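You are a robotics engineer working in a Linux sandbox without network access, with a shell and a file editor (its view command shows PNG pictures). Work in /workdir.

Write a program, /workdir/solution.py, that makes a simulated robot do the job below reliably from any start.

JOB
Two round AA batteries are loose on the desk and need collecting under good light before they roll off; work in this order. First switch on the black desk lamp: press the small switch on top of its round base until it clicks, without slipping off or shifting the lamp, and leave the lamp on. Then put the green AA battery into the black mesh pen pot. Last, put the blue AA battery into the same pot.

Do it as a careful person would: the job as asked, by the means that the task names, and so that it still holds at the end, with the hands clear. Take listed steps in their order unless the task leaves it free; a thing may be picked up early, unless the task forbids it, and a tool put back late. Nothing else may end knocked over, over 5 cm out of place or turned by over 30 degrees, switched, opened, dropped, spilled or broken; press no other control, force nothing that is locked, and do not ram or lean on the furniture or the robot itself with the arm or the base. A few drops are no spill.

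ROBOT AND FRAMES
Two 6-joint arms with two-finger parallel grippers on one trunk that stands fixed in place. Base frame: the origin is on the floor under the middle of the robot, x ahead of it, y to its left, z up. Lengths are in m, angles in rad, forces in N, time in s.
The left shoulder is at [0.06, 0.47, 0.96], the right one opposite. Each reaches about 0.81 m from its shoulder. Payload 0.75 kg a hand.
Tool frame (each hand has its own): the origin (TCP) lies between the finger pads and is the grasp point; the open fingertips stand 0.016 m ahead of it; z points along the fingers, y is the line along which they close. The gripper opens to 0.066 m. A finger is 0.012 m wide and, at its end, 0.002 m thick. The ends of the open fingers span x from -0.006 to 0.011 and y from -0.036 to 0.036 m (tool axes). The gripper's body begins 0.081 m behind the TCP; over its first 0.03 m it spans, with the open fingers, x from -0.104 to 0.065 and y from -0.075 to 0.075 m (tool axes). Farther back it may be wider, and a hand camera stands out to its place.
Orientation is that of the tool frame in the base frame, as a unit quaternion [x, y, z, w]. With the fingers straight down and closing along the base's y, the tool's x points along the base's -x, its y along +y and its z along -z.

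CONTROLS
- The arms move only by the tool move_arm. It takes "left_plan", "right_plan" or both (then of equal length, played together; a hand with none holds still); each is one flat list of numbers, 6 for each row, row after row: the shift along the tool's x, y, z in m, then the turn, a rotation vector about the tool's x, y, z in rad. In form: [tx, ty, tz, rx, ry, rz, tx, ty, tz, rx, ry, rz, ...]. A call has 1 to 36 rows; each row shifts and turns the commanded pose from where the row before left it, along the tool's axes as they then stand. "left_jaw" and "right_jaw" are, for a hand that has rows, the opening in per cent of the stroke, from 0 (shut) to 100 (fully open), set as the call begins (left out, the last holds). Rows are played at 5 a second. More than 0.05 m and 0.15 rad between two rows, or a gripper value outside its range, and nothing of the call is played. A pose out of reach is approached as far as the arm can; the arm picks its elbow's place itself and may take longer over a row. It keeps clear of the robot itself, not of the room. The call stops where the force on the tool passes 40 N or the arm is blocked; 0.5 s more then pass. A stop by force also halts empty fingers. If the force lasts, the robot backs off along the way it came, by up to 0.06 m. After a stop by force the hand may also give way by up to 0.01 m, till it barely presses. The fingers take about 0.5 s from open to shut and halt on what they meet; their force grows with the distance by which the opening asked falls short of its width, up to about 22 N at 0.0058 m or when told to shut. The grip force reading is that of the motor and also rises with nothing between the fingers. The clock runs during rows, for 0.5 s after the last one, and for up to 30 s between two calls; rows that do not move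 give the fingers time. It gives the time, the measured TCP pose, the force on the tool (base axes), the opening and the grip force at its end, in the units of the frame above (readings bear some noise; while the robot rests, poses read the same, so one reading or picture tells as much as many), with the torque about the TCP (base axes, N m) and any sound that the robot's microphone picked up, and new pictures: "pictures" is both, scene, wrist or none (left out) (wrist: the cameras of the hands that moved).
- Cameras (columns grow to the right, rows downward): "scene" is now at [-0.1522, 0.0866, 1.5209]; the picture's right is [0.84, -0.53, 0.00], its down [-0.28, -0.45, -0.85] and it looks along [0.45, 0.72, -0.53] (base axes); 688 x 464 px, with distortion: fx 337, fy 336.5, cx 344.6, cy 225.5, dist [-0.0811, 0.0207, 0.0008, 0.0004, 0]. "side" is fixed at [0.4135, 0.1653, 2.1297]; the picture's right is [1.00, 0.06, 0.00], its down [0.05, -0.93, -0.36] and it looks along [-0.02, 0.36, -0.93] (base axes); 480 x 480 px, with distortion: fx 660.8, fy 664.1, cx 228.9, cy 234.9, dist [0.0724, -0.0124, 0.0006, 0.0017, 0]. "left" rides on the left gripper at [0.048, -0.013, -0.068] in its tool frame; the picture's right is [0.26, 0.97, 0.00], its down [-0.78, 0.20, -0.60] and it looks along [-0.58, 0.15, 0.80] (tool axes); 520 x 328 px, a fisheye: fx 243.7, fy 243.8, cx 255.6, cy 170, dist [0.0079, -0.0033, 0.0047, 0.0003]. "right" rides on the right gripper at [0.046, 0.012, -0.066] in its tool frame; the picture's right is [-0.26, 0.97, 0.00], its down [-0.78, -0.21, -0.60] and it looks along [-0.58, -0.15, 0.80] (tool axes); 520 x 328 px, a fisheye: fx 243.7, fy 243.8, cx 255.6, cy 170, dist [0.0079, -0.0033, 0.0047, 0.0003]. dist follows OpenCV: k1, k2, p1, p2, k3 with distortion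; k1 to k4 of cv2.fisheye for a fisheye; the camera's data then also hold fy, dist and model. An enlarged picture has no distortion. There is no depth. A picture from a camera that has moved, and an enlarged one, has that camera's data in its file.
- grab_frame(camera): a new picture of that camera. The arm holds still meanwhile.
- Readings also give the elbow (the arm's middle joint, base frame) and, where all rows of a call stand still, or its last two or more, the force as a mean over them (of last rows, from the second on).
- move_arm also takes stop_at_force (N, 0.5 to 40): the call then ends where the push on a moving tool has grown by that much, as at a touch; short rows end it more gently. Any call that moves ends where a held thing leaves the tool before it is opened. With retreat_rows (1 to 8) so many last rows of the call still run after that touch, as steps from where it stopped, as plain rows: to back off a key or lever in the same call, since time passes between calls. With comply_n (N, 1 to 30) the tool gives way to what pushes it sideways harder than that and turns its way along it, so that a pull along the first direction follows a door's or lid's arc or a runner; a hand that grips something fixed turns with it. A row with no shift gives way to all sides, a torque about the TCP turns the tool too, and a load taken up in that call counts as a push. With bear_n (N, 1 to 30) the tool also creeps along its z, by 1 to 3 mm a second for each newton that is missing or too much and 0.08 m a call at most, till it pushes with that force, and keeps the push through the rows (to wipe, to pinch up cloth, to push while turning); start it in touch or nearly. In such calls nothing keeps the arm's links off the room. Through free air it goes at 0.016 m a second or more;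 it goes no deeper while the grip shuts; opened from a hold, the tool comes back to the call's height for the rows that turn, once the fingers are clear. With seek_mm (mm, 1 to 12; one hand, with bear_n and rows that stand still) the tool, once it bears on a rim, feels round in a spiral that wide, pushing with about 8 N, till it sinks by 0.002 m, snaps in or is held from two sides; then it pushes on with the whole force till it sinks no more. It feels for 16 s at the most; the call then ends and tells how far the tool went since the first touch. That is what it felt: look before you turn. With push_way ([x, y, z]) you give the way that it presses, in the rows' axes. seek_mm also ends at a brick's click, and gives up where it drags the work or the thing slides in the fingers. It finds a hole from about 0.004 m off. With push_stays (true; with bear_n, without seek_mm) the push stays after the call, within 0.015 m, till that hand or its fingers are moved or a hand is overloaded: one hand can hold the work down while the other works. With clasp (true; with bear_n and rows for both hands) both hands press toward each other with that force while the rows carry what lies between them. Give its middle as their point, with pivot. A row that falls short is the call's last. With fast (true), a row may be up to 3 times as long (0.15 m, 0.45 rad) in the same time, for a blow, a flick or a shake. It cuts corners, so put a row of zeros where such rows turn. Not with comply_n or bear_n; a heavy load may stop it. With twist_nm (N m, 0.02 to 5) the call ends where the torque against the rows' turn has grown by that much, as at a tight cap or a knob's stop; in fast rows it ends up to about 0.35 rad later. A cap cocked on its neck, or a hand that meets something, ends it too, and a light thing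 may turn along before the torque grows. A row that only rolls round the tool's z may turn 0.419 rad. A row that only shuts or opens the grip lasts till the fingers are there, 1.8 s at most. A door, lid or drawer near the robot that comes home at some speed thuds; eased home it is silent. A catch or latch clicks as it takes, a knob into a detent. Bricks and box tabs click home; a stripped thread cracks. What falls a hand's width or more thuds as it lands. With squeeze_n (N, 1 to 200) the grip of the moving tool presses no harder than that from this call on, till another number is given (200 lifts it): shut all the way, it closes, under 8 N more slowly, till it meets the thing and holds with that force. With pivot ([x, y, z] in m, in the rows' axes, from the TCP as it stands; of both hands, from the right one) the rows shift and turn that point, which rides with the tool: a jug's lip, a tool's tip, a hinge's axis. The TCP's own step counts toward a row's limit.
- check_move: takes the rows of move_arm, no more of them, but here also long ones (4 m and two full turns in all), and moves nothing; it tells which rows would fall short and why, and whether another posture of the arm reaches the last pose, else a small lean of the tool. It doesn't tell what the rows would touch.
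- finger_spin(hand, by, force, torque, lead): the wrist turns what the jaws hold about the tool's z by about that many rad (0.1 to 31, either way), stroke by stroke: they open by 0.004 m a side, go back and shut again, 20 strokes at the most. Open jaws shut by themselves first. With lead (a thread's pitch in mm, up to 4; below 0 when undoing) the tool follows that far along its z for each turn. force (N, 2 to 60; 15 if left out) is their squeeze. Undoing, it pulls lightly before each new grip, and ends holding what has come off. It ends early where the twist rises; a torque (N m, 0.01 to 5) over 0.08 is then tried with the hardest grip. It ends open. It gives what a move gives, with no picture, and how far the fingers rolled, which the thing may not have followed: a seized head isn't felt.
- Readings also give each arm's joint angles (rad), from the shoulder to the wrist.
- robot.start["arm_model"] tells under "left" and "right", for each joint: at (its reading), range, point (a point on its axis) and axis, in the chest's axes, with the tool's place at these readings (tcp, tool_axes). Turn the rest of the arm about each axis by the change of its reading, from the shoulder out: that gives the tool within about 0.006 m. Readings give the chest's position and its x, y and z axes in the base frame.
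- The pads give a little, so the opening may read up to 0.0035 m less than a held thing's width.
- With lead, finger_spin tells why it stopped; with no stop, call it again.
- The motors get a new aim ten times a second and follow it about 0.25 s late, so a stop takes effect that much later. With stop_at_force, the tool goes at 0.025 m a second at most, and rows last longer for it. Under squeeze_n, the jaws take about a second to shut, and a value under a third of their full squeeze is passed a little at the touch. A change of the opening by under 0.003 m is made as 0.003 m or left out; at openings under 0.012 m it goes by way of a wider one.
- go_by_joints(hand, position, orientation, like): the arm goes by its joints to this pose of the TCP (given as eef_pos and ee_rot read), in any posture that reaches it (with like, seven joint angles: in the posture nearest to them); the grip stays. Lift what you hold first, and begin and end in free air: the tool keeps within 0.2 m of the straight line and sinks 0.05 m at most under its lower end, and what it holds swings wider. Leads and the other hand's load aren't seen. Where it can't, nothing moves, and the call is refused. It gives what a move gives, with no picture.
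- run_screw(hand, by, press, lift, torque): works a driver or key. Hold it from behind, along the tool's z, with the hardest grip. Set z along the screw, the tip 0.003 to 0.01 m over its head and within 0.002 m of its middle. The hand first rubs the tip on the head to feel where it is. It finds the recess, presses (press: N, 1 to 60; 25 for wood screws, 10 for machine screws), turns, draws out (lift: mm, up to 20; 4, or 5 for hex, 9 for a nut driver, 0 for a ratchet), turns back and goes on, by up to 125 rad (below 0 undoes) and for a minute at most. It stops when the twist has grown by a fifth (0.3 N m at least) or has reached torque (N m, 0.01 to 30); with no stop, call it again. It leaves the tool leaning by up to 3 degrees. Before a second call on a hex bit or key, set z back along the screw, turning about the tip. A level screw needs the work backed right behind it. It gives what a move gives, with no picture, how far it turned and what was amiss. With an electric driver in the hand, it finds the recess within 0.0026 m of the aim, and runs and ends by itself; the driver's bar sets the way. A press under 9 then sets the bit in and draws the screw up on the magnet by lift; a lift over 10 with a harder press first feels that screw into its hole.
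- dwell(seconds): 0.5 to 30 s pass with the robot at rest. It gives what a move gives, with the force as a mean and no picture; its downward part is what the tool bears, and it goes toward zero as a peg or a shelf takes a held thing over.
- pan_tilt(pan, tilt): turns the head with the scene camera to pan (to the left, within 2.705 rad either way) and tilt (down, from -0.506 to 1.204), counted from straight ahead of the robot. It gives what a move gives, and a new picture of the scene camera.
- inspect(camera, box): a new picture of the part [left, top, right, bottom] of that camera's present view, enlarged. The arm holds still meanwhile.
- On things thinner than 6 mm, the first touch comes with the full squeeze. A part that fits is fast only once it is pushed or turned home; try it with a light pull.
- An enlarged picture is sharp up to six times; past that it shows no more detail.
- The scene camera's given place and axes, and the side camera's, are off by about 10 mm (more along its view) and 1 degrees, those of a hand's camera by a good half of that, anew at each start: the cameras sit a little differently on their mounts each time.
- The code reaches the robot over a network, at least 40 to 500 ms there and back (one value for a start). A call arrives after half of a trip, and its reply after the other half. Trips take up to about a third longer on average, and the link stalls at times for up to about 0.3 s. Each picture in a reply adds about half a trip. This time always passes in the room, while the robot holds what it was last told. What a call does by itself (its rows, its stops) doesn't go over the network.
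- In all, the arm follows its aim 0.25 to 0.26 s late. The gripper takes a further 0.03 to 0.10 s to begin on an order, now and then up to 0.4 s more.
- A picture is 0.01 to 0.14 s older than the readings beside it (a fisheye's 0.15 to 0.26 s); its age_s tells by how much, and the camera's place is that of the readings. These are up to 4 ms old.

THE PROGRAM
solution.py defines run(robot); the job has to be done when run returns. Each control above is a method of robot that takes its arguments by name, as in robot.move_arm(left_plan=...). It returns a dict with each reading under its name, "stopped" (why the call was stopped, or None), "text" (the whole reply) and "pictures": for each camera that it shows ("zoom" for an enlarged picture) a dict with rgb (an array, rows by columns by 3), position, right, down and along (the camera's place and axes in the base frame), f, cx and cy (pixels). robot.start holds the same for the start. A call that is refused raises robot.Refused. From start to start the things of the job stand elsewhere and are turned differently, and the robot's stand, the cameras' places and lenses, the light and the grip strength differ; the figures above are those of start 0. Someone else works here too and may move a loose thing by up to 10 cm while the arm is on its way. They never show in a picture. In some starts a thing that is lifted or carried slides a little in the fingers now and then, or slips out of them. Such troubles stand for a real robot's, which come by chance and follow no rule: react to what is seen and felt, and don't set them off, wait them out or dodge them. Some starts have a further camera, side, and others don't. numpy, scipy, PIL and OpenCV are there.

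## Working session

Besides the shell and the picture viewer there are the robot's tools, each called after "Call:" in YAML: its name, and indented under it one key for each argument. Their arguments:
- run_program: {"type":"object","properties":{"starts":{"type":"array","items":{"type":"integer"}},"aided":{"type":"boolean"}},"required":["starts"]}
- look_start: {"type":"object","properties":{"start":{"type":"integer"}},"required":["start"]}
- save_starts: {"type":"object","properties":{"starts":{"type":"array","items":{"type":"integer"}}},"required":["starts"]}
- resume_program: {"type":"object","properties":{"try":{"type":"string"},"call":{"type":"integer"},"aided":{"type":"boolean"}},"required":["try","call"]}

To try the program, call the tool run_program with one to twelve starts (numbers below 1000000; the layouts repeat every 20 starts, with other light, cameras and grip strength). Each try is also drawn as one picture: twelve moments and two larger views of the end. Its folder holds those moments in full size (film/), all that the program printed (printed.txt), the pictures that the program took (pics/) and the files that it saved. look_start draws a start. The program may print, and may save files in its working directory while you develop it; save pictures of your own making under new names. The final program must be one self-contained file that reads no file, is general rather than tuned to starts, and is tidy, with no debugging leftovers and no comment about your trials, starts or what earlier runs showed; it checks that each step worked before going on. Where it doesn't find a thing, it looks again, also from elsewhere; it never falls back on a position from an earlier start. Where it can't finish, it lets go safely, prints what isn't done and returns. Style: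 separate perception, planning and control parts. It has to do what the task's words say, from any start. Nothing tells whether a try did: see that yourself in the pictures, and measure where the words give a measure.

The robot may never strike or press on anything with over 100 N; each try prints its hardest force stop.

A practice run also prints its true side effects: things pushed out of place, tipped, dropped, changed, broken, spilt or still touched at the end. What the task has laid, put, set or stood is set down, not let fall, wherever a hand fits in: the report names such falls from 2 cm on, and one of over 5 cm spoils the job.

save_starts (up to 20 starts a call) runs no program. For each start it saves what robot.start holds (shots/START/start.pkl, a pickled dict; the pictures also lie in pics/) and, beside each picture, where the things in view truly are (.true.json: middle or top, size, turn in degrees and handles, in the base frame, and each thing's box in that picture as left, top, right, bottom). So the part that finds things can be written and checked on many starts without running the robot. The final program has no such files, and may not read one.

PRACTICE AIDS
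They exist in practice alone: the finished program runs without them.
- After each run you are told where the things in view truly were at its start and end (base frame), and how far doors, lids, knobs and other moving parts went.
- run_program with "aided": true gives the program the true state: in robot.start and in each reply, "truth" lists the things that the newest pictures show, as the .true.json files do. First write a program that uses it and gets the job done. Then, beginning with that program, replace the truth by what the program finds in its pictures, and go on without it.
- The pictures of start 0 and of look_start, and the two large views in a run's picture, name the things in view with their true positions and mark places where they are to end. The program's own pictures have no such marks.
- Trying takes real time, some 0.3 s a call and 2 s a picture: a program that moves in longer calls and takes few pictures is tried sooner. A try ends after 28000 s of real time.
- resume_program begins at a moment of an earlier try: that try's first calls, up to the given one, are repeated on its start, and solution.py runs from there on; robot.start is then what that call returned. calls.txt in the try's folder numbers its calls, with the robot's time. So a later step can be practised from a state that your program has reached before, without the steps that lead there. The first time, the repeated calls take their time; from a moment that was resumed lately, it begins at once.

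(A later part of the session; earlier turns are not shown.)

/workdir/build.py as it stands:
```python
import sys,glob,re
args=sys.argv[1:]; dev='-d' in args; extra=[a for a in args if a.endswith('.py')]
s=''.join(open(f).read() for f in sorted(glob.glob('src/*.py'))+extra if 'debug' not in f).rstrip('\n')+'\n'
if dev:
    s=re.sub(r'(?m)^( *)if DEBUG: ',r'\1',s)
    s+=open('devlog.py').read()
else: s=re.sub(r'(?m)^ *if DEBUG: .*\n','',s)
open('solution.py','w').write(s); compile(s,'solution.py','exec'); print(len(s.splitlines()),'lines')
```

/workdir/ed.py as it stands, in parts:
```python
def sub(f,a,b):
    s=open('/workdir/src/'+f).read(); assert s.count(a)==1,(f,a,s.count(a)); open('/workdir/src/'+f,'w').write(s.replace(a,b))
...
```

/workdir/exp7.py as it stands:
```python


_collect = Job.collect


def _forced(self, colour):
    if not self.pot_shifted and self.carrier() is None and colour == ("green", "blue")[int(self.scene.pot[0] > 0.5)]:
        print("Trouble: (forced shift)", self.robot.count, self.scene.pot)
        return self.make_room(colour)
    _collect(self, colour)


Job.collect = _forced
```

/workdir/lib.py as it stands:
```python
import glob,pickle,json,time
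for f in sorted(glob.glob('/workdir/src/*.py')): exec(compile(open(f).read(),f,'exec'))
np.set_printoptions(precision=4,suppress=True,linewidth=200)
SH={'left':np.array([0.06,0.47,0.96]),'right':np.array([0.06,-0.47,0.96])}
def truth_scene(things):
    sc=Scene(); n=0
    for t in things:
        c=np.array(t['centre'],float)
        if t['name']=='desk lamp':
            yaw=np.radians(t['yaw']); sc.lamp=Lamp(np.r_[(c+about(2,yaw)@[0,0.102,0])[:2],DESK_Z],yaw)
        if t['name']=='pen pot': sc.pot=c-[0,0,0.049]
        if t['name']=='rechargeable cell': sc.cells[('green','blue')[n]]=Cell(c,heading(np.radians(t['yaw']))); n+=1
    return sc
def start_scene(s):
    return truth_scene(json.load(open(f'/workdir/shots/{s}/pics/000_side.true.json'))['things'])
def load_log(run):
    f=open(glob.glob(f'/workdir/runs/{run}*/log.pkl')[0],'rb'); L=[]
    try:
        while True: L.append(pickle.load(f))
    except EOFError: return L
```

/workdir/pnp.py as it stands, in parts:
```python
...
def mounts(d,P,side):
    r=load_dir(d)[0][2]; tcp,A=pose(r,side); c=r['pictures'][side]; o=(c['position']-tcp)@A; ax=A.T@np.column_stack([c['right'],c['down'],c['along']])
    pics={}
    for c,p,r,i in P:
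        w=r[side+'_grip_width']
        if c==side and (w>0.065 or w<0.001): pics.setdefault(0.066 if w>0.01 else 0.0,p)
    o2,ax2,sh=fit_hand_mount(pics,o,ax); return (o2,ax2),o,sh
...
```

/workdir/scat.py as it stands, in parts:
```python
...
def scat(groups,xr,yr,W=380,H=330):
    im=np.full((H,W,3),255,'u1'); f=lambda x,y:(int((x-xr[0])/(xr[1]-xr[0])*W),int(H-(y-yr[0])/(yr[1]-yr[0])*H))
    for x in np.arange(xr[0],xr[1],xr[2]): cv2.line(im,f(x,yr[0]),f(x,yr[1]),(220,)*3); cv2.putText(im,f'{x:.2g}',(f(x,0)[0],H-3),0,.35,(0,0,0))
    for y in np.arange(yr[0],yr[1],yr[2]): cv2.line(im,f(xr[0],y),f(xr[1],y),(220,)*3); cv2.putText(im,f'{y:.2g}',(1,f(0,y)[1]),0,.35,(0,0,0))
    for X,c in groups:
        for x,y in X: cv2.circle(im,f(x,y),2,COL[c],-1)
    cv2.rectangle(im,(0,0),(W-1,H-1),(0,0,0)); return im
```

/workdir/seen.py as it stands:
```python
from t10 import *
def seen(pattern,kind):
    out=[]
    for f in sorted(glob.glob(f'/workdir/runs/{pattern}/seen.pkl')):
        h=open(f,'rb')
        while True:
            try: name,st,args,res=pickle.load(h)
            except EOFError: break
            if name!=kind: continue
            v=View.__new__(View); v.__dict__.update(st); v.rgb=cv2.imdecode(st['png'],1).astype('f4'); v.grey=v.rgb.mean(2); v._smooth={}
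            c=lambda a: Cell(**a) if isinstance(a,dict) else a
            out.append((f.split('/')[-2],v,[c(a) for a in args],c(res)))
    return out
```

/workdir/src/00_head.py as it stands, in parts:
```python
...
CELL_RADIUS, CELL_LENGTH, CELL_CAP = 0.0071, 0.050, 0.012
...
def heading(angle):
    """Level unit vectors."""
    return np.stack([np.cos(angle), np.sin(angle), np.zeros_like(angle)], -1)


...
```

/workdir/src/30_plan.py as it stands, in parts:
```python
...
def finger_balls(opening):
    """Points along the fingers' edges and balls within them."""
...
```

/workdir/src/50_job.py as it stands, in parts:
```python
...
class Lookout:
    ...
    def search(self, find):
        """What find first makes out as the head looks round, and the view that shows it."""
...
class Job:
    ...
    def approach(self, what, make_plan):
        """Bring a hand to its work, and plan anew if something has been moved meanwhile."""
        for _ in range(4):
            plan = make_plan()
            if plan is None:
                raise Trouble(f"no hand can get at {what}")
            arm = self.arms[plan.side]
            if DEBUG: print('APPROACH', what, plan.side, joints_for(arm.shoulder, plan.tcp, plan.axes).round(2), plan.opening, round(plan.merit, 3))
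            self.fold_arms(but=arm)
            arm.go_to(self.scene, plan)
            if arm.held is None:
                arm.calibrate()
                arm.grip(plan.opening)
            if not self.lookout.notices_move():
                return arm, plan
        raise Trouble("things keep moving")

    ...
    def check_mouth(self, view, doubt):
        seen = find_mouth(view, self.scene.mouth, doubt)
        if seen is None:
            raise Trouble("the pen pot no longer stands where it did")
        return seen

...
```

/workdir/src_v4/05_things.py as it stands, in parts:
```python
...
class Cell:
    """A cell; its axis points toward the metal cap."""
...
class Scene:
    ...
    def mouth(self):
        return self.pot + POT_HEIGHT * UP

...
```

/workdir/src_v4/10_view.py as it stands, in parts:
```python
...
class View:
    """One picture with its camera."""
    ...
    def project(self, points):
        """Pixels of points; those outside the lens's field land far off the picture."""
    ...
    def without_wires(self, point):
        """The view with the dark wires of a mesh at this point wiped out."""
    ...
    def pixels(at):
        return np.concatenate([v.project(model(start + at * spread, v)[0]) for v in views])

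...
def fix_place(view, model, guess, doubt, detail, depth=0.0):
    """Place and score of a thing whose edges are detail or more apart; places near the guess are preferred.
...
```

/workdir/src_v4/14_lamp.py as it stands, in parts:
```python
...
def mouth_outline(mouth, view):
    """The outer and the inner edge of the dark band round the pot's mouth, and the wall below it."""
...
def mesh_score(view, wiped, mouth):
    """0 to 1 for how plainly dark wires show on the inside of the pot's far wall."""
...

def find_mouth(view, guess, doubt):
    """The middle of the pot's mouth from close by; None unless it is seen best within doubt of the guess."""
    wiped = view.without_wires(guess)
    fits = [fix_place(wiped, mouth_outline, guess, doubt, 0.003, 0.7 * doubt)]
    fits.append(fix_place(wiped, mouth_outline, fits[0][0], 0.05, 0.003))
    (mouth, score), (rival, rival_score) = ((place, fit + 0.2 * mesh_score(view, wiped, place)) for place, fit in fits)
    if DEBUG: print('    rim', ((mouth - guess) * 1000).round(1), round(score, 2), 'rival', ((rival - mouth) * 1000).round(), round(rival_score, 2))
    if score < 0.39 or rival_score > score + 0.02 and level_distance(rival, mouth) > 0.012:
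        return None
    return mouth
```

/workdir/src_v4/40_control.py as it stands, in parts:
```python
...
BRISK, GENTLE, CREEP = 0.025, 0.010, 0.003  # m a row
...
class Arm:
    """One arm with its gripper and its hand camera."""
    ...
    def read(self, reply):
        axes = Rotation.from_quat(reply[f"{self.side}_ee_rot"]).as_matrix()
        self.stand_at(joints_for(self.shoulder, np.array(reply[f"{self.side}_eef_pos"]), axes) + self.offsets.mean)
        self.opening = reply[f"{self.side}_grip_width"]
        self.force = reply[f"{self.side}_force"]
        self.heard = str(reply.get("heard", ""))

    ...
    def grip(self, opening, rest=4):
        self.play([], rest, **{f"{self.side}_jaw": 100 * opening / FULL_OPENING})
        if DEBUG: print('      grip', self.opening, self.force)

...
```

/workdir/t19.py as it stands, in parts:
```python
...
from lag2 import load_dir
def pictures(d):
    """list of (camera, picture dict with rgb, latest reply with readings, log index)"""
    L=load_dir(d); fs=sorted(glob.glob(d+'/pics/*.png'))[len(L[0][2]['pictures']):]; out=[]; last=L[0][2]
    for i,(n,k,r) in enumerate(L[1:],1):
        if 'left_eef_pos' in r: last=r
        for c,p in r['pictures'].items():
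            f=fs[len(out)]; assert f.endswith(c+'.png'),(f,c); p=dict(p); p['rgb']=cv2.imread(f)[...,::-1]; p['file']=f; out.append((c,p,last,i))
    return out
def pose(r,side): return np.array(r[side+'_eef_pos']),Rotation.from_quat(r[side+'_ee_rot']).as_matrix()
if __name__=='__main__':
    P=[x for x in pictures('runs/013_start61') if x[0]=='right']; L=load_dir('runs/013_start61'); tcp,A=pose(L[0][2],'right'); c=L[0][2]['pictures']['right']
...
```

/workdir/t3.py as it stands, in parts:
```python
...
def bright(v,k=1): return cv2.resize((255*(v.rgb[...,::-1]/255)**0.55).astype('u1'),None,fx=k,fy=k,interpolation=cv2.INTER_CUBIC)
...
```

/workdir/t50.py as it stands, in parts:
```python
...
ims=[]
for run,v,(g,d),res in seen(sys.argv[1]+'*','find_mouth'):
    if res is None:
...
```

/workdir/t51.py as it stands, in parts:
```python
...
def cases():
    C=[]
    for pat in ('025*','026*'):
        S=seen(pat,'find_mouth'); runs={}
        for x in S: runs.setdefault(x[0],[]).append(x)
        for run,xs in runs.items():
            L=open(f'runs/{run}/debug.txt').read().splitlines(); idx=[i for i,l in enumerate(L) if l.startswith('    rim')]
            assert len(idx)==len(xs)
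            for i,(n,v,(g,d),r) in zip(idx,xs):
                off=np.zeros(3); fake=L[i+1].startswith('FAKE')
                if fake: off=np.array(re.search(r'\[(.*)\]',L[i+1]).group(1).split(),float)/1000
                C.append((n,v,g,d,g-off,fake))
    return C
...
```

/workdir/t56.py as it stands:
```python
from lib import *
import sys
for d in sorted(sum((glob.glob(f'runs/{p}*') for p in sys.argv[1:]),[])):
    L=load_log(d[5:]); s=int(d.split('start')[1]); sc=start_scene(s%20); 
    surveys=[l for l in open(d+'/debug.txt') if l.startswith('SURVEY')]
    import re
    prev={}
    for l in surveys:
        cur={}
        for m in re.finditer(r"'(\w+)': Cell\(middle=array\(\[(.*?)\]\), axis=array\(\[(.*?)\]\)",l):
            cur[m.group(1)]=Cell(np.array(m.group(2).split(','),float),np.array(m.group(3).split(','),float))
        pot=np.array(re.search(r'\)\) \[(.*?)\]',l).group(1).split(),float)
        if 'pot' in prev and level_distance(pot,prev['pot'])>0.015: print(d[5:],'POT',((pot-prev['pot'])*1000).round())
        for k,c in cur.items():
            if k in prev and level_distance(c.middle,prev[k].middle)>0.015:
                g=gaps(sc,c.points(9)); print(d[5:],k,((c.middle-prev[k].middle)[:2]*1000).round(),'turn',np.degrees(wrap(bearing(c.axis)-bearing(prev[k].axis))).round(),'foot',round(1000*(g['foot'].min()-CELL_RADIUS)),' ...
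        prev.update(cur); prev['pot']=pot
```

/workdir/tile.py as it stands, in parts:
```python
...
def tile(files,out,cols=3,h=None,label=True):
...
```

View /workdir/t.png

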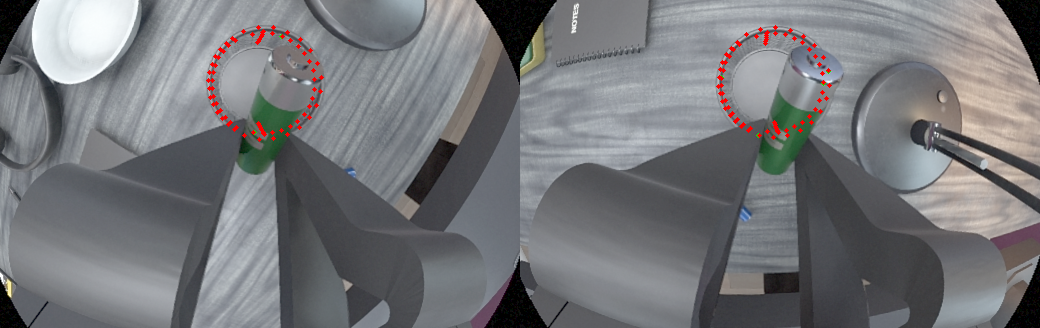

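```bash
cd /workdir && grep -m3 -E "load|mount" runs/028_start30/debug.txt | cut -c1-200; cat > t68.py <<'E'
from seen import *
import re,sys
from multiprocessing import Pool
st=load_log('028_start30')[0][2]
from t19 import pose
NOM={}
for side in SH:
    tcp,A=pose(st,side); c=st['pictures'][side]; NOM[side]=A.T@np.column_stack([c['right'],c['down'],c['along']])
def cases():
    C=[]
    for pat in ('025*','026*','027*','028*'):
        runs={}
        for x in seen(pat,'find_mouth'): runs.setdefault(x[0],[]).append(x)
        for run,xs in runs.items():
            L=open(f'runs/{run}/debug.txt').read().splitlines(); mounts={}; it=iter(xs)
            for i,l in enumerate(L):
                A=lambda s:np.array(s.replace(',',' ').split(),float)
                if l.startswith('APPROACH'): side='left' if ' left [' in l else 'right'
                if l.startswith('    mount'): mounts[side]=A(re.search(r'\[(.*)\]',l).group(1))
                if l.startswith('    load'): held=Cell(*map(A,re.findall(r'\[(.*?)\]',l)))
                if l.startswith('    rim'):
                    n,v,(g,d),r=next(it); off=np.zeros(3); fake=L[i+1].startswith('FAKE')
                    if fake: off=A(re.search(r'\[(.*)\]',L[i+1]).group(1))/1000
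                    ax=v.axes@NOM[side].T; C.append((n,v,g,d,g-off,fake,v.origin-ax@mounts[side],ax,held))
    return C
def solids(held,opening):
    f=finger_balls(opening)[:,:3]; f=f[(f[:,1]>0)&(f[:,2]>-0.04)]; f=np.vstack([f,f*[1,0,1]+[0,opening/2,0]])
    ring=heading(np.linspace(0,6.28,12))[:,:2]@np.linalg.svd([held.axis])[2][1:]*(CELL_RADIUS+0.001)
    return [f,f*[1,-1,1],np.vstack([held.middle+e*CELL_LENGTH*held.axis+ring for e in (-.5,.5)])]
class V2(View):
    def holds(self,pixels,border=2):
        c,r=np.moveaxis(np.clip(pixels.round().astype(int),0,self.size-1),-1,0)
        return View.holds(self,pixels,border)&(self.hidden[r,c]==0)
def masked(v,tcp,ax,held):
    m=np.zeros(v.grey.shape,'u1')
    for s in solids(held,0.013):
        p=v.project(tcp+s@ax.T); p=p[p[:,0]>-5000]; cv2.fillConvexPoly(m,cv2.convexHull(p.astype('i4')),1)
    return m
def work(c):
    n,v,g,d,m,fake,tcp,ax,held=c; out=[]; rng=np.random.default_rng(int(g[0]*1e6)); hid=masked(v,tcp,ax,held)
    gs=[g]+([] if fake or d>0.025 else [g+rng.uniform(0.03,0.1)*heading(rng.uniform(0,6.28)) for _ in range(2)])
    for k,g in enumerate(gs):
        w=v.without_wires(g); p0,s0=fix_place(w,mouth_outline,g,d,0.003,0.7*d); m0=mesh_score(v,w,p0)
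        w.__class__=V2; w.hidden=hid; p,s=fix_place(w,mouth_outline,g,d,0.003,0.7*d); vis=w.holds(w.project(mouth_outline(p,w)[0])).mean()
        out.append((n,d,'syn' if k else 'fake' if fake else 'true',np.linalg.norm(p-m)<(0.02 if d>0.025 else 0.015),s/max(vis,0.5),mesh_score(v,w,p),vis,s0,m0,np.linalg.norm(p0-m)<(0.02 if d>0.025 else 0.015),np.linalg.norm(p-m),np.linalg.norm(p0-m)))
    return out
if __name__=='__main__':
    C=cases()
    ims=[]
    for c in C[-10::3]:
        im=bright(c[1]); im[masked(c[1],*c[6:])>0,2]=200; ims.append(im)
    tile(ims,'t2.png',2)
    with Pool(2) as P: R=sum(P.map(work,C),[])
    pickle.dump(R,open('t68.pkl','wb'))
    from scat import *
    cv2.imwrite('t.png',np.vstack([np.hstack([scat([(np.array([(r[a],r[b]) for r in R if lo<r[1]<hi and r[2]==kind and r[gd]==good]).reshape(-1,2),col) for kind,good,col in (('syn',False,'orange'),('fake',False,'r'),('true',True,'g'),('true',False,'k'),('fake',True,'c'))],(0,.9,.1),(0,1.05,.2),H=250) for lo,hi in ((0.025,1),(0.015,0.025),(0,0.015))]) for a,b,gd in ((7,8,9),(4,5,3))]))
E
time OMP_NUM_THREADS=1 python3 t68.py
```

```text
    mount [ 0.0478  0.0147 -0.0645] 0.79
    mount [ 0.0466 -0.0131 -0.0635] 0.88
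    load 0.013 Load(middle=array([0.0139, 0.    , 0.0076]), axis=array([ 0.877 ,  0.    , -0.4804]))
real	2m6.672s
user	3m17.194s
sys	0m30.192s
```

View /workdir/t.png

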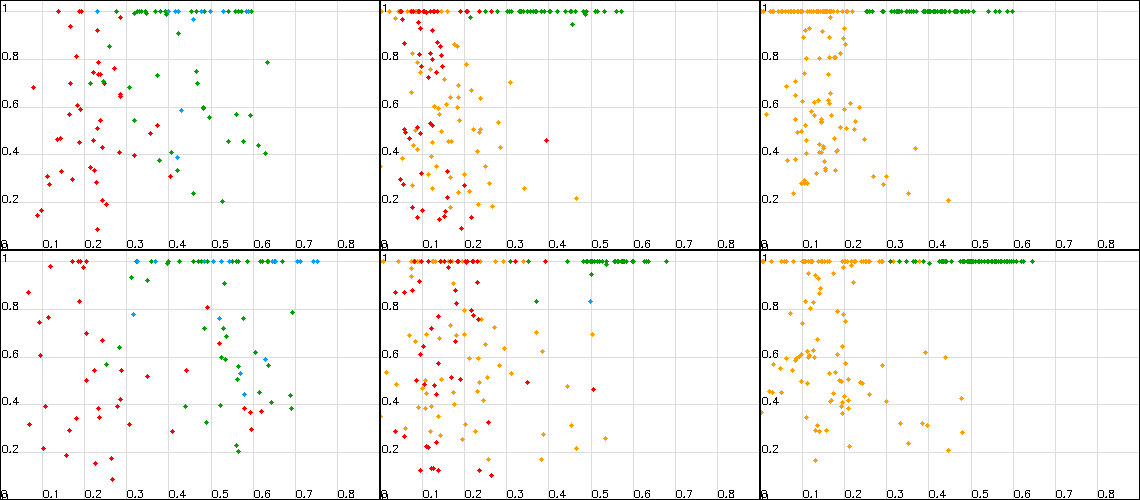

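View /workdir/t2.png

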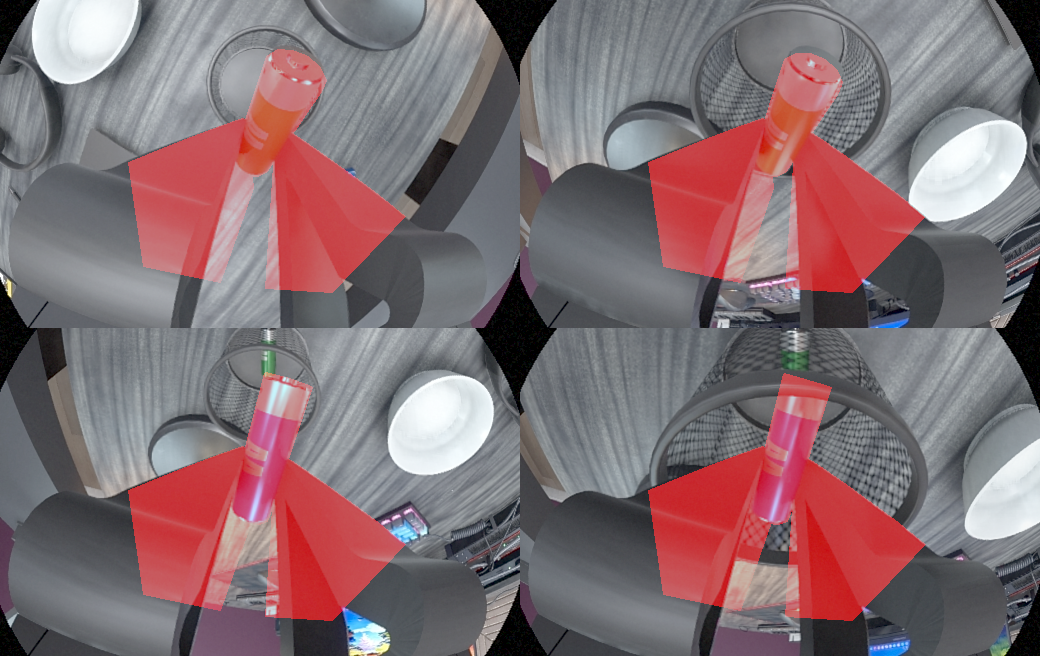

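```bash
cd /workdir && python3 - <<'E'
from ed import *
sub('14_lamp.py','def find_mouth(view, guess, doubt):','def find_mouth(view, guess, doubt, least):')
sub('14_lamp.py','score < 0.39 or','score < least or')
sub('50_job.py','''        seen = find_mouth(view, self.scene.mouth, doubt)
''','''        """Where the hand sees the pot's mouth. Less proof is asked from afar, and once the head has looked anew."""
        seen = find_mouth(view, self.scene.mouth, doubt, max(0.43 - 3 * doubt - 0.03 * len(self.scene.tried), 0.25))
''')
E
python3 build.py -d exp7.py
```

```text
1632 lines
```

Call:
run_program:
  starts: [50,31,37,39]
  aided: true

```text
start 50: the program ran to its end; ended at 303 s after 174 calls; force stops 0; side effects: none; picture: runs/029_start50/film.png
truly, at the start (base frame, m): desk lamp switch middle [0.467, -0.127, 0.782], slid to -0.0 (shut 0.0, open 0.002); rechargeable cell middle [0.367, 0.037, 0.767], turned -15.0 degrees; pen pot middle [0.46, 0.082, 0.809], turned 85.0 degrees; rechargeable cell middle [0.328, 0.123, 0.767], turned -140.0 degrees; desk lamp middle [0.42, -0.199, 0.988], turned 0.0 degrees; notebook middle [0.56, 0.29, 0.766], turned -2.0 degrees
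truly, at the end (base frame, m): desk lamp switch middle [0.467, -0.127, 0.782], slid to -0.0 (shut 0.0, open 0.002); rechargeable cell middle [0.498, 0.102, 0.771], turned 103.0 degrees; pen pot middle [0.481, 0.098, 0.809], turned 74.0 degrees; rechargeable cell middle [0.469, 0.085, 0.771], turned 143.0 degrees
truly, parts that move: desk lamp switch slides from 0 (shut) to 2 (open) mm: -0 at the start, -0 to -0 on the way, -0 at the end; right key slides from 0 (shut) to 4 (open) mm: -0 at the start, -0 to -0 on the way, -0 at the end; down key slides from 0 (shut) to 4 (open) mm: -0 at the start, -0 to -0 on the way, -0 at the end; end key slides from 0 (shut) to 4 (open) mm: -0 at the start, -0 to -0 on the way, -0 at the end; left key slides from 0 (shut) to 4 (open) mm: -0 at the start, -0 to -0 on the way, -0 at the end; high g piano key turns from 0 (shut) to 4 (open) degrees: -0 at the start, -0 to -0 on the way, -0 at the end; high a piano key turns from 0 (shut) to 4 (open) degrees: -0 at the start, -0 to -0 on the way, -0 at the end; high f piano key turns from 0 (shut) to 4 (open) degrees: -0 at the start, -0 to -0 on the way, -0 at the end
Trouble: (forced shift) 54 [0.4559 0.0809 0.76  ]
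Done.

start 31: the program ran to its end; ended at 311 s after 165 calls; force stops 0; side effects: none; picture: runs/029_start31/film.png
truly, at the start (base frame, m): desk lamp switch middle [0.467, -0.127, 0.782], slid to -0.0 (shut 0.0, open 0.002); rechargeable cell middle [0.4, 0.035, 0.767], turned 80.0 degrees; pen pot middle [0.52, 0.084, 0.809], turned 69.0 degrees; rechargeable cell middle [0.321, 0.083, 0.767], turned -85.0 degrees; desk lamp middle [0.42, -0.199, 0.988], turned 0.0 degrees; notebook middle [0.56, 0.29, 0.766], turned -2.0 degrees
truly, at the end (base frame, m): desk lamp switch middle [0.467, -0.127, 0.782], slid to -0.0 (shut 0.0, open 0.002); rechargeable cell middle [0.531, 0.086, 0.771], turned -83.0 degrees; pen pot middle [0.55, 0.087, 0.809], turned 74.0 degrees; rechargeable cell middle [0.563, 0.096, 0.771], turned 117.0 degrees
truly, parts that move: desk lamp switch slides from 0 (shut) to 2 (open) mm: -0 at the start, -0 to -0 on the way, -0 at the end; right key slides from 0 (shut) to 4 (open) mm: -0 at the start, -0 to -0 on the way, -0 at the end; down key slides from 0 (shut) to 4 (open) mm: -0 at the start, -0 to -0 on the way, -0 at the end; end key slides from 0 (shut) to 4 (open) mm: -0 at the start, -0 to -0 on the way, -0 at the end; up key slides from 0 (shut) to 4 (open) mm: -0 at the start, -0 to -0 on the way, -0 at the end; left key slides from 0 (shut) to 4 (open) mm: -0 at the start, -0 to -0 on the way, -0 at the end; high g piano key turns from 0 (shut) to 4 (open) degrees: -0 at the start, -0 to -0 on the way, -0 at the end; high a piano key turns from 0 (shut) to 4 (open) degrees: -0 at the start, -0 to -0 on the way, -0 at the end
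Trouble: (forced shift) 103 [0.5192 0.0832 0.76  ]
Done.

start 37: the program ran to its end; ended at 314 s after 168 calls; force stops 0; side effects: none; picture: runs/029_start37/film.png
truly, at the start (base frame, m): desk lamp switch middle [0.517, -0.177, 0.782], slid to -0.0 (shut 0.0, open 0.002); rechargeable cell middle [0.352, 0.025, 0.767], turned 145.0 degrees; pen pot middle [0.534, 0.054, 0.809], turned -83.0 degrees; rechargeable cell middle [0.44, 0.01, 0.767], turned -103.0 degrees; desk lamp middle [0.47, -0.249, 0.988], turned 0.0 degrees
truly, at the end (base frame, m): desk lamp switch middle [0.517, -0.177, 0.782], slid to -0.0 (shut 0.0, open 0.002); rechargeable cell middle [0.535, 0.067, 0.771], turned 90.0 degrees; pen pot middle [0.555, 0.066, 0.809], turned -74.0 degrees; rechargeable cell middle [0.566, 0.067, 0.771], turned 82.0 degrees
truly, parts that move: desk lamp switch slides from 0 (shut) to 2 (open) mm: -0 at the start, -0 to -0 on the way, -0 at the end; right control key slides from 0 (shut) to 4 (open) mm: -0 at the start, -0 to -0 on the way, -0 at the end; fn key slides from 0 (shut) to 4 (open) mm: -0 at the start, -0 to -0 on the way, -0 at the end; left key slides from 0 (shut) to 4 (open) mm: -0 at the start, -0 to -0 on the way, -0 at the end; menu key slides from 0 (shut) to 4 (open) mm: -0 at the start, -0 to -0 on the way, -0 at the end; down key slides from 0 (shut) to 4 (open) mm: -0 at the start, -0 to -0 on the way, -0 at the end; right key slides from 0 (shut) to 4 (open) mm: -0 at the start, -0 to -0 on the way, -0 at the end; space key slides from 0 (shut) to 4 (open) mm: -0 at the start, -0 to -0 on the way, -0 at the end
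Trouble: (forced shift) 102 [0.5287 0.0521 0.76  ]
Done.

start 39: the program ran to its end; ended at 303 s after 172 calls; force stops 0; side effects: none; picture: runs/029_start39/film.png
truly, at the start (base frame, m): desk lamp switch middle [0.467, -0.177, 0.782], slid to -0.0 (shut 0.0, open 0.002); rechargeable cell middle [0.337, 0.02, 0.767], turned 66.0 degrees; pen pot middle [0.432, 0.064, 0.809], turned -130.0 degrees; rechargeable cell middle [0.282, -0.095, 0.767], turned -105.0 degrees; desk lamp middle [0.42, -0.249, 0.988], turned 0.0 degrees; notebook middle [0.56, 0.24, 0.766], turned -2.0 degrees; water bowl middle [0.66, 0.053, 0.786], turned -90.0 degrees
truly, at the end (base frame, m): desk lamp switch middle [0.467, -0.177, 0.782], slid to -0.0 (shut 0.0, open 0.002); rechargeable cell middle [0.472, 0.075, 0.771], turned 94.0 degrees; pen pot middle [0.457, 0.075, 0.809], turned -131.0 degrees; rechargeable cell middle [0.448, 0.064, 0.771], turned 121.0 degrees
truly, parts that move: desk lamp switch slides from 0 (shut) to 2 (open) mm: -0 at the start, -0 to -0 on the way, -0 at the end; right control key slides from 0 (shut) to 4 (open) mm: -0 at the start, -0 to -0 on the way, -0 at the end; fn key slides from 0 (shut) to 4 (open) mm: -0 at the start, -0 to -0 on the way, -0 at the end; left key slides from 0 (shut) to 4 (open) mm: -0 at the start, -0 to -0 on the way, -0 at the end; menu key slides from 0 (shut) to 4 (open) mm: -0 at the start, -0 to -0 on the way, -0 at the end; down key slides from 0 (shut) to 4 (open) mm: -0 at the start, -0 to -0 on the way, -0 at the end; right key slides from 0 (shut) to 4 (open) mm: -0 at the start, -0 to -0 on the way, -0 at the end; space key slides from 0 (shut) to 4 (open) mm: -0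 at the start, -0 to -0 on the way, -0 at the end
Trouble: (forced shift) 51 [0.4317 0.0638 0.76  ]
Done.
```

```bash
cd /workdir && cat > exp8.py <<'E'


_follow, _carries = Arm.follow, []


def _slipping(self, corners, pace, rest=0, free=True):
    if self.held is not None and pace == BRISK and len(corners) == 3:
        _carries.append(1)
        if len(_carries) in (1, 3):
            k = 1 if len(_carries) == 1 else 2
            _follow(self, corners[:k], pace, 0, free)
            print("Trouble: (slip)", self.robot.count, self.tcp)
            self.grip(0.02, 2)
            self.grip(0.0, 2)
            corners = corners[k:]
    _follow(self, corners, pace, rest, free)


Arm.follow = _slipping
E
python3 build.py -d exp8.py
```

```text
1638 lines
```

Call:
run_program:
  starts: [24,25,26,27]
  aided: true

```text
start 24: the program ran to its end; ended at 711 s after 389 calls; force stops 0; side effects: none; picture: runs/030_start24/film.png
truly, at the start (base frame, m): desk lamp switch middle [0.517, -0.177, 0.782], slid to -0.0 (shut 0.0, open 0.002); rechargeable cell middle [0.393, 0.21, 0.767], turned 37.0 degrees; pen pot middle [0.536, 0.013, 0.809], turned -83.0 degrees; rechargeable cell middle [0.394, -0.013, 0.767], turned 137.0 degrees; desk lamp middle [0.47, -0.249, 0.988], turned 0.0 degrees
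truly, at the end (base frame, m): desk lamp switch middle [0.517, -0.177, 0.782], slid to -0.0 (shut 0.0, open 0.002); rechargeable cell middle [0.536, 0.009, 0.771], turned -72.0 degrees; pen pot middle [0.536, 0.013, 0.809], turned -83.0 degrees; rechargeable cell middle [0.201, 0.018, 0.053], turned -157.0 degrees
truly, parts that move: desk lamp switch slides from 0 (shut) to 2 (open) mm: -0 at the start, -0 to -0 on the way, -0 at the end; menu key slides from 0 (shut) to 4 (open) mm: -0 at the start, -0 to -0 on the way, -0 at the end; right key slides from 0 (shut) to 4 (open) mm: -0 at the start, -0 to -0 on the way, -0 at the end; space key slides from 0 (shut) to 4 (open) mm: -0 at the start, -0 to -0 on the way, -0 at the end; right shift key slides from 0 (shut) to 4 (open) mm: -0 at the start, -0 to -0 on the way, -0 at the end; opt key slides from 0 (shut) to 4 (open) mm: -0 at the start, -0 to -0 on the way, -0 at the end; enter key slides from 0 (shut) to 4 (open) mm: -0 at the start, -0 to -0 on the way, -0 at the end; alt key slides from 0 (shut) to 4 (open) mm: -0 at the start, -0 to -0 on the way, -0 at the end
Trouble: (slip) 76 [0.3994 0.1352 0.9092]
Trouble: the green battery slipped out of the fingers
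Trouble: the green battery no longer lies as it did
Trouble: (slip) 181 [0.4329 0.046  0.9684]
Trouble: the blue battery slipped out of the fingers
Trouble: the blue battery is nowhere to be seen
Trouble: the blue battery is nowhere to be seen
Trouble: the blue battery is nowhere to be seen
Trouble: the blue battery is nowhere to be seen
Trouble: the blue battery is nowhere to be seen
Trouble: the blue battery is nowhere to be seen
Trouble: the blue battery is nowhere to be seen
Trouble: the blue battery is nowhere to be seen
Not done: put the blue battery into the pen pot

start 25: the program ran to its end; ended at 435 s after 238 calls; force stops 0; side effects: none; picture: runs/030_start25/film.png
truly, at the start (base frame, m): desk lamp switch middle [0.517, -0.177, 0.782], slid to -0.0 (shut 0.0, open 0.002); rechargeable cell middle [0.495, 0.184, 0.767], turned -1.0 degrees; pen pot middle [0.55, 0.062, 0.809], turned 83.0 degrees; rechargeable cell middle [0.296, -0.001, 0.767], turned -134.0 degrees; desk lamp middle [0.47, -0.249, 0.988], turned 0.0 degrees; notebook middle [0.61, 0.24, 0.766], turned -2.0 degrees
truly, at the end (base frame, m): desk lamp switch middle [0.517, -0.177, 0.782], slid to -0.0 (shut 0.0, open 0.002); rechargeable cell middle [0.537, 0.053, 0.771], turned 111.0 degrees; pen pot middle [0.55, 0.061, 0.809], turned 83.0 degrees; rechargeable cell middle [0.562, 0.07, 0.771], turned -51.0 degrees
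truly, parts that move: desk lamp switch slides from 0 (shut) to 2 (open) mm: -0 at the start, -0 to -0 on the way, -0 at the end; right control key slides from 0 (shut) to 4 (open) mm: -0 at the start, -0 to -0 on the way, -0 at the end; fn key slides from 0 (shut) to 4 (open) mm: -0 at the start, -0 to -0 on the way, -0 at the end; left key slides from 0 (shut) to 4 (open) mm: -0 at the start, -0 to -0 on the way, -0 at the end; menu key slides from 0 (shut) to 4 (open) mm: -0 at the start, -0 to -0 on the way, -0 at the end; down key slides from 0 (shut) to 4 (open) mm: -0 at the start, -0 to -0 on the way, -0 at the end; right key slides from 0 (shut) to 4 (open) mm: -0 at the start, -0 to -0 on the way, -0 at the end; space key slides from 0 (shut) to 4 (open) mm: -0 at the start, -0 to -0 on the way, -0 at the end
Trouble: the green battery no longer lies as it did
Trouble: (slip) 96 [0.4876 0.1511 0.982 ]
Trouble: the green battery slipped out of the fingers
Trouble: (slip) 182 [0.4193 0.0596 0.914 ]
Trouble: the blue battery slipped out of the fingers
Done.

start 26: the program ran to its end; ended at 372 s after 231 calls; force stops 0; side effects: none; picture: runs/030_start26/film.png
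truly, at the start (base frame, m): desk lamp switch middle [0.475, -0.128, 0.782], slid to -0.0 (shut 0.0, open 0.002); rechargeable cell middle [0.298, 0.061, 0.767], turned 146.0 degrees; pen pot middle [0.527, 0.088, 0.809], turned -156.0 degrees; rechargeable cell middle [0.27, -0.075, 0.767], turned 54.0 degrees; desk lamp middle [0.432, -0.202, 0.988], turned 3.0 degrees; notebook middle [0.56, 0.29, 0.766], turned -2.0 degrees; water bowl middle [0.66, 0.103, 0.786], turned -90.0 degrees
truly, at the end (base frame, m): desk lamp switch middle [0.475, -0.128, 0.782], slid to -0.0 (shut 0.0, open 0.002); rechargeable cell middle [0.545, 0.088, 0.771], turned -76.0 degrees; pen pot middle [0.528, 0.086, 0.809], turned -155.0 degrees; rechargeable cell middle [0.517, 0.084, 0.771], turned -78.0 degrees
truly, parts that move: desk lamp switch slides from 0 (shut) to 2 (open) mm: -0 at the start, -0 to -0 on the way, -0 at the end; right control key slides from 0 (shut) to 4 (open) mm: -0 at the start, -0 to -0 on the way, -0 at the end; fn key slides from 0 (shut) to 4 (open) mm: -0 at the start, -0 to -0 on the way, -0 at the end; menu key slides from 0 (shut) to 4 (open) mm: -0 at the start, -0 to -0 on the way, -0 at the end; left key slides from 0 (shut) to 4 (open) mm: -0 at the start, -0 to -0 on the way, -0 at the end; down key slides from 0 (shut) to 4 (open) mm: -0 at the start, -0 to -0 on the way, -0 at the end; right key slides from 0 (shut) to 4 (open) mm: -0 at the start, -0 to -0 on the way, -0 at the end; space key slides from 0 (shut) to 4 (open) mm: -0 at the start, -0 to -0 on the way, -0 at the end
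Trouble: (slip) 81 [0.3799 0.0828 0.9179]
Trouble: the green battery slipped out of the fingers
Trouble: (slip) 170 [0.3379 0.0209 0.9944]
Trouble: the blue battery slipped out of the fingers
Done.

start 27: the program ran to its end; ended at 512 s after 269 calls; force stops 0; side effects: none; picture: runs/030_start27/film.png
truly, at the start (base frame, m): desk lamp switch middle [0.467, -0.177, 0.782], slid to -0.0 (shut 0.0, open 0.002); rechargeable cell middle [0.404, 0.139, 0.767], turned -90.0 degrees; pen pot middle [0.493, 0.059, 0.809], turned -6.0 degrees; rechargeable cell middle [0.357, 0.078, 0.767], turned 176.0 degrees; desk lamp middle [0.42, -0.249, 0.988], turned 0.0 degrees; notebook middle [0.56, 0.24, 0.766], turned -2.0 degrees; sponge middle [0.55, 0.39, 0.776]
truly, at the end (base frame, m): desk lamp switch middle [0.467, -0.177, 0.782], slid to -0.0 (shut 0.0, open 0.002); rechargeable cell middle [0.475, 0.053, 0.771], turned 106.0 degrees; pen pot middle [0.493, 0.059, 0.809], turned -5.0 degrees; rechargeable cell middle [0.509, 0.06, 0.771], turned 107.0 degrees
truly, parts that move: desk lamp switch slides from 0 (shut) to 2 (open) mm: -0 at the start, -0 to -0 on the way, -0 at the end; right control key slides from 0 (shut) to 4 (open) mm: -0 at the start, -0 to -0 on the way, -0 at the end; fn key slides from 0 (shut) to 4 (open) mm: -0 at the start, -0 to -0 on the way, -0 at the end; left key slides from 0 (shut) to 4 (open) mm: -0 at the start, -0 to -0 on the way, -0 at the end; menu key slides from 0 (shut) to 4 (open) mm: -0 at the start, -0 to -0 on the way, -0 at the end; down key slides from 0 (shut) to 4 (open) mm: -0 at the start, -0 to -0 on the way, -0 at the end; right key slides from 0 (shut) to 4 (open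) mm: -0 at the start, -0 to -0 on the way, -0 at the end; space key slides from 0 (shut) to 4 (open) mm: -0 at the start, -0 to -0 on the way, -0 at the end
Trouble: the green battery no longer lies as it did
Trouble: the green battery no longer lies as it did
Trouble: (slip) 120 [0.3782 0.0752 0.9467]
Trouble: the green battery slipped out of the fingers
Trouble: (slip) 202 [0.455  0.14   0.9307]
Trouble: the blue battery slipped out of the fingers
Trouble: the blue battery no longer lies as it did
Done.
```

```bash
cd /workdir && python3 t56.py 030; for s in 24 27; do grep -B4 "no longer lies" runs/030_start$s/debug.txt | cut -c1-130 | sed 's/  */ /g'; done; python3 - <<'E'
import glob,re,numpy as np
out=[]
for f in sorted(glob.glob('/workdir/runs/02[3-9]*/debug.txt')):
    seq=[]
    for l in open(f):
        if l.startswith('APPROACH') and 'battery' in l: seq=[]
        if l.startswith('    load'):
            m,a=[np.array(x.split(','),float) for x in re.findall(r'\[(.*?)\]',l)]
            if seq:
                d=np.linalg.norm(m-seq[-1][0])*1000; t=np.degrees(np.arccos(min(abs(a@seq[-1][1]),1)))
                if d>2.5 or t>6: out.append(f"{f.split('/')[-2]} {len(seq)} {d:.1f}mm {t:.0f}deg")
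            seq.append((m,a))
print(*out,sep='\n')
E
```

```text
030_start24 green [ 14. -66.] turn 29.0 foot 189 pot 131 deck 202
030_start24 green [-27.  96.] turn 1.0 foot 288 pot 218 deck 175
030_start25 green [-44. -83.] turn -103.0 foot 136 pot 59 deck 250
030_start25 green [56. 20.] turn -103.0 foot 171 pot 8 deck 291
030_start25 blue [172.  61.] turn -44.0 foot 115 pot 14 deck 251
030_start26 green [98. 34.] turn 72.0 foot 93 pot 69 deck 184
030_start26 blue [87. 94.] turn -55.0 foot 33 pot 119 deck 139
030_start27 green [  8. -52.] turn 1.0 foot 120 pot 36 deck 215
030_start27 green [-33.  90.] turn 114.0 foot 228 pot 112 deck 162
030_start27 blue [  8. 163.] turn 1.0 foot 295 pot 162 deck 148
030_start27 blue [ 123. -111.] turn 147.0 foot 184 pot 11 deck 275
 shine [137. 271.]
 offsets [-0.7 -0.3 0.1 1.8 -0.8 -0.1] tcp moved [2.6 1.2 2.2]
 turn -1.0
 slide 101 [-1.4 0.8 -1.6] bias [ 1. -2. 1. -1. -4. 0.] [1.3, -2.1, 5.3] 
Trouble: the green battery no longer lies as it did
 offsets [ 0.1 0.1 0. 0.5 -0.4 -0. ] tcp moved [ 2. 1.3 -1.4]
 turn 4.0
 slide 63 [ 0.5 0.7 -0.4] bias [ 1. -4. -1. -3. -3. 5.] [-2.6, 1.8, 4.3] 
 green [ 15.6 -48. -0.5] misfit 0.4
Trouble: the green battery no longer lies as it did
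--
 offsets [-0.6 -0.8 0. 3.2 1.1 -2.6] tcp moved [-5.3 -6.5 2.4]
 turn 1.0
 slide 86 [ 0.7 1.3 -1.2] bias [-4. -2. -5. -3. -2. -3.] [2.3, -1.7, 6.3] 
 green [ 3.7 -12.5 -2.1] misfit 0.7
Trouble: the green battery no longer lies as it did
--
 blue [-3.9 1.2 -0. ] misfit 0.3
 shine [223. 62.]
 blue [ -19.8 -47.6 -155.8] misfit 2.5
 shine [116. 102.]
Trouble: the blue battery no longer lies as it did
024_start12 1 3.4mm 4deg
024_start12 2 4.5mm 0deg
026_start17 1 2.8mm 15deg
026_start17 2 2.8mm 15deg
```

```bash
cd /workdir && ls && wc -l src/*.py && cat build.py
```

```text
base_exp.py
build.py
devlog.py
dump.py
dump2.py
ed.py
exp1.py
exp2.py
exp3.py
exp4.py
exp5.py
exp6.py
exp7.py
exp8.py
fingerfit.py
g1.py
g2.py
g3.py
g4.py
g5.py
g6.py
gam.py
geo.py
kin.py
lag.py
lag2.py
lag3.py
lag4.py
lib.py
mont.py
pics
plot.py
pnp.py
runs
scat.py
seen.py
shots
sol_v1.py
sol_v2.py
solution.py
src
src_v1
src_v3
src_v4
start0
stiff.py
t.png
t10.py
t11.py
t12.py
t13.py
t14.py
t15.py
t16.py
t17.py
t18.py
t19.py
t2.png
t2.py
t20.py
t21.py
t22.py
t23.py
t24.py
t25.py
t26.py
t27.py
t28.py
t29.py
t3.py
t30.py
t31.py
t32.py
t33.py
t34.py
t35.py
t36.py
t37.py
t38.py
t39.pkl
t39.py
t4.py
t40.py
t41.pkl
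t41.py
t42.py
t43.py
t44.py
t45.py
t46.py
t47.pkl
t47.py
t48.py
t49.py
t5.py
t50.py
t51.pkl
t51.py
t52.py
t53.pkl
t53.py
t54.py
t55.pkl
t55.py
t56.py
t57.pkl
t57.py
t58.py
t59.py
t6.py
t60.py
t61.pkl
t61.py
t62.py
t63.py
t64.py
t65.py
t66.py
t67.py
t68.pkl
t68.py
t7.py
t8.py
t9.py
t_plan.py
tile.py
   93 src/00_head.py
    3 src/01_debug.py
   72 src/05_things.py
  219 src/10_view.py
   50 src/12_hand.py
   99 src/14_lamp.py
  107 src/16_cell.py
  353 src/30_plan.py
  246 src/40_control.py
  324 src/50_job.py
 1566 total
import sys,glob,re
args=sys.argv[1:]; dev='-d' in args; extra=[a for a in args if a.endswith('.py')]
s=''.join(open(f).read() for f in sorted(glob.glob('src/*.py'))+extra if 'debug' not in f).rstrip('\n')+'\n'
if dev:
    s=re.sub(r'(?m)^( *)if DEBUG: ',r'\1',s)
    s+=open('devlog.py').read()
else: s=re.sub(r'(?m)^ *if DEBUG: .*\n','',s)
open('solution.py','w').write(s); compile(s,'solution.py','exec'); print(len(s.splitlines()),'lines')
```

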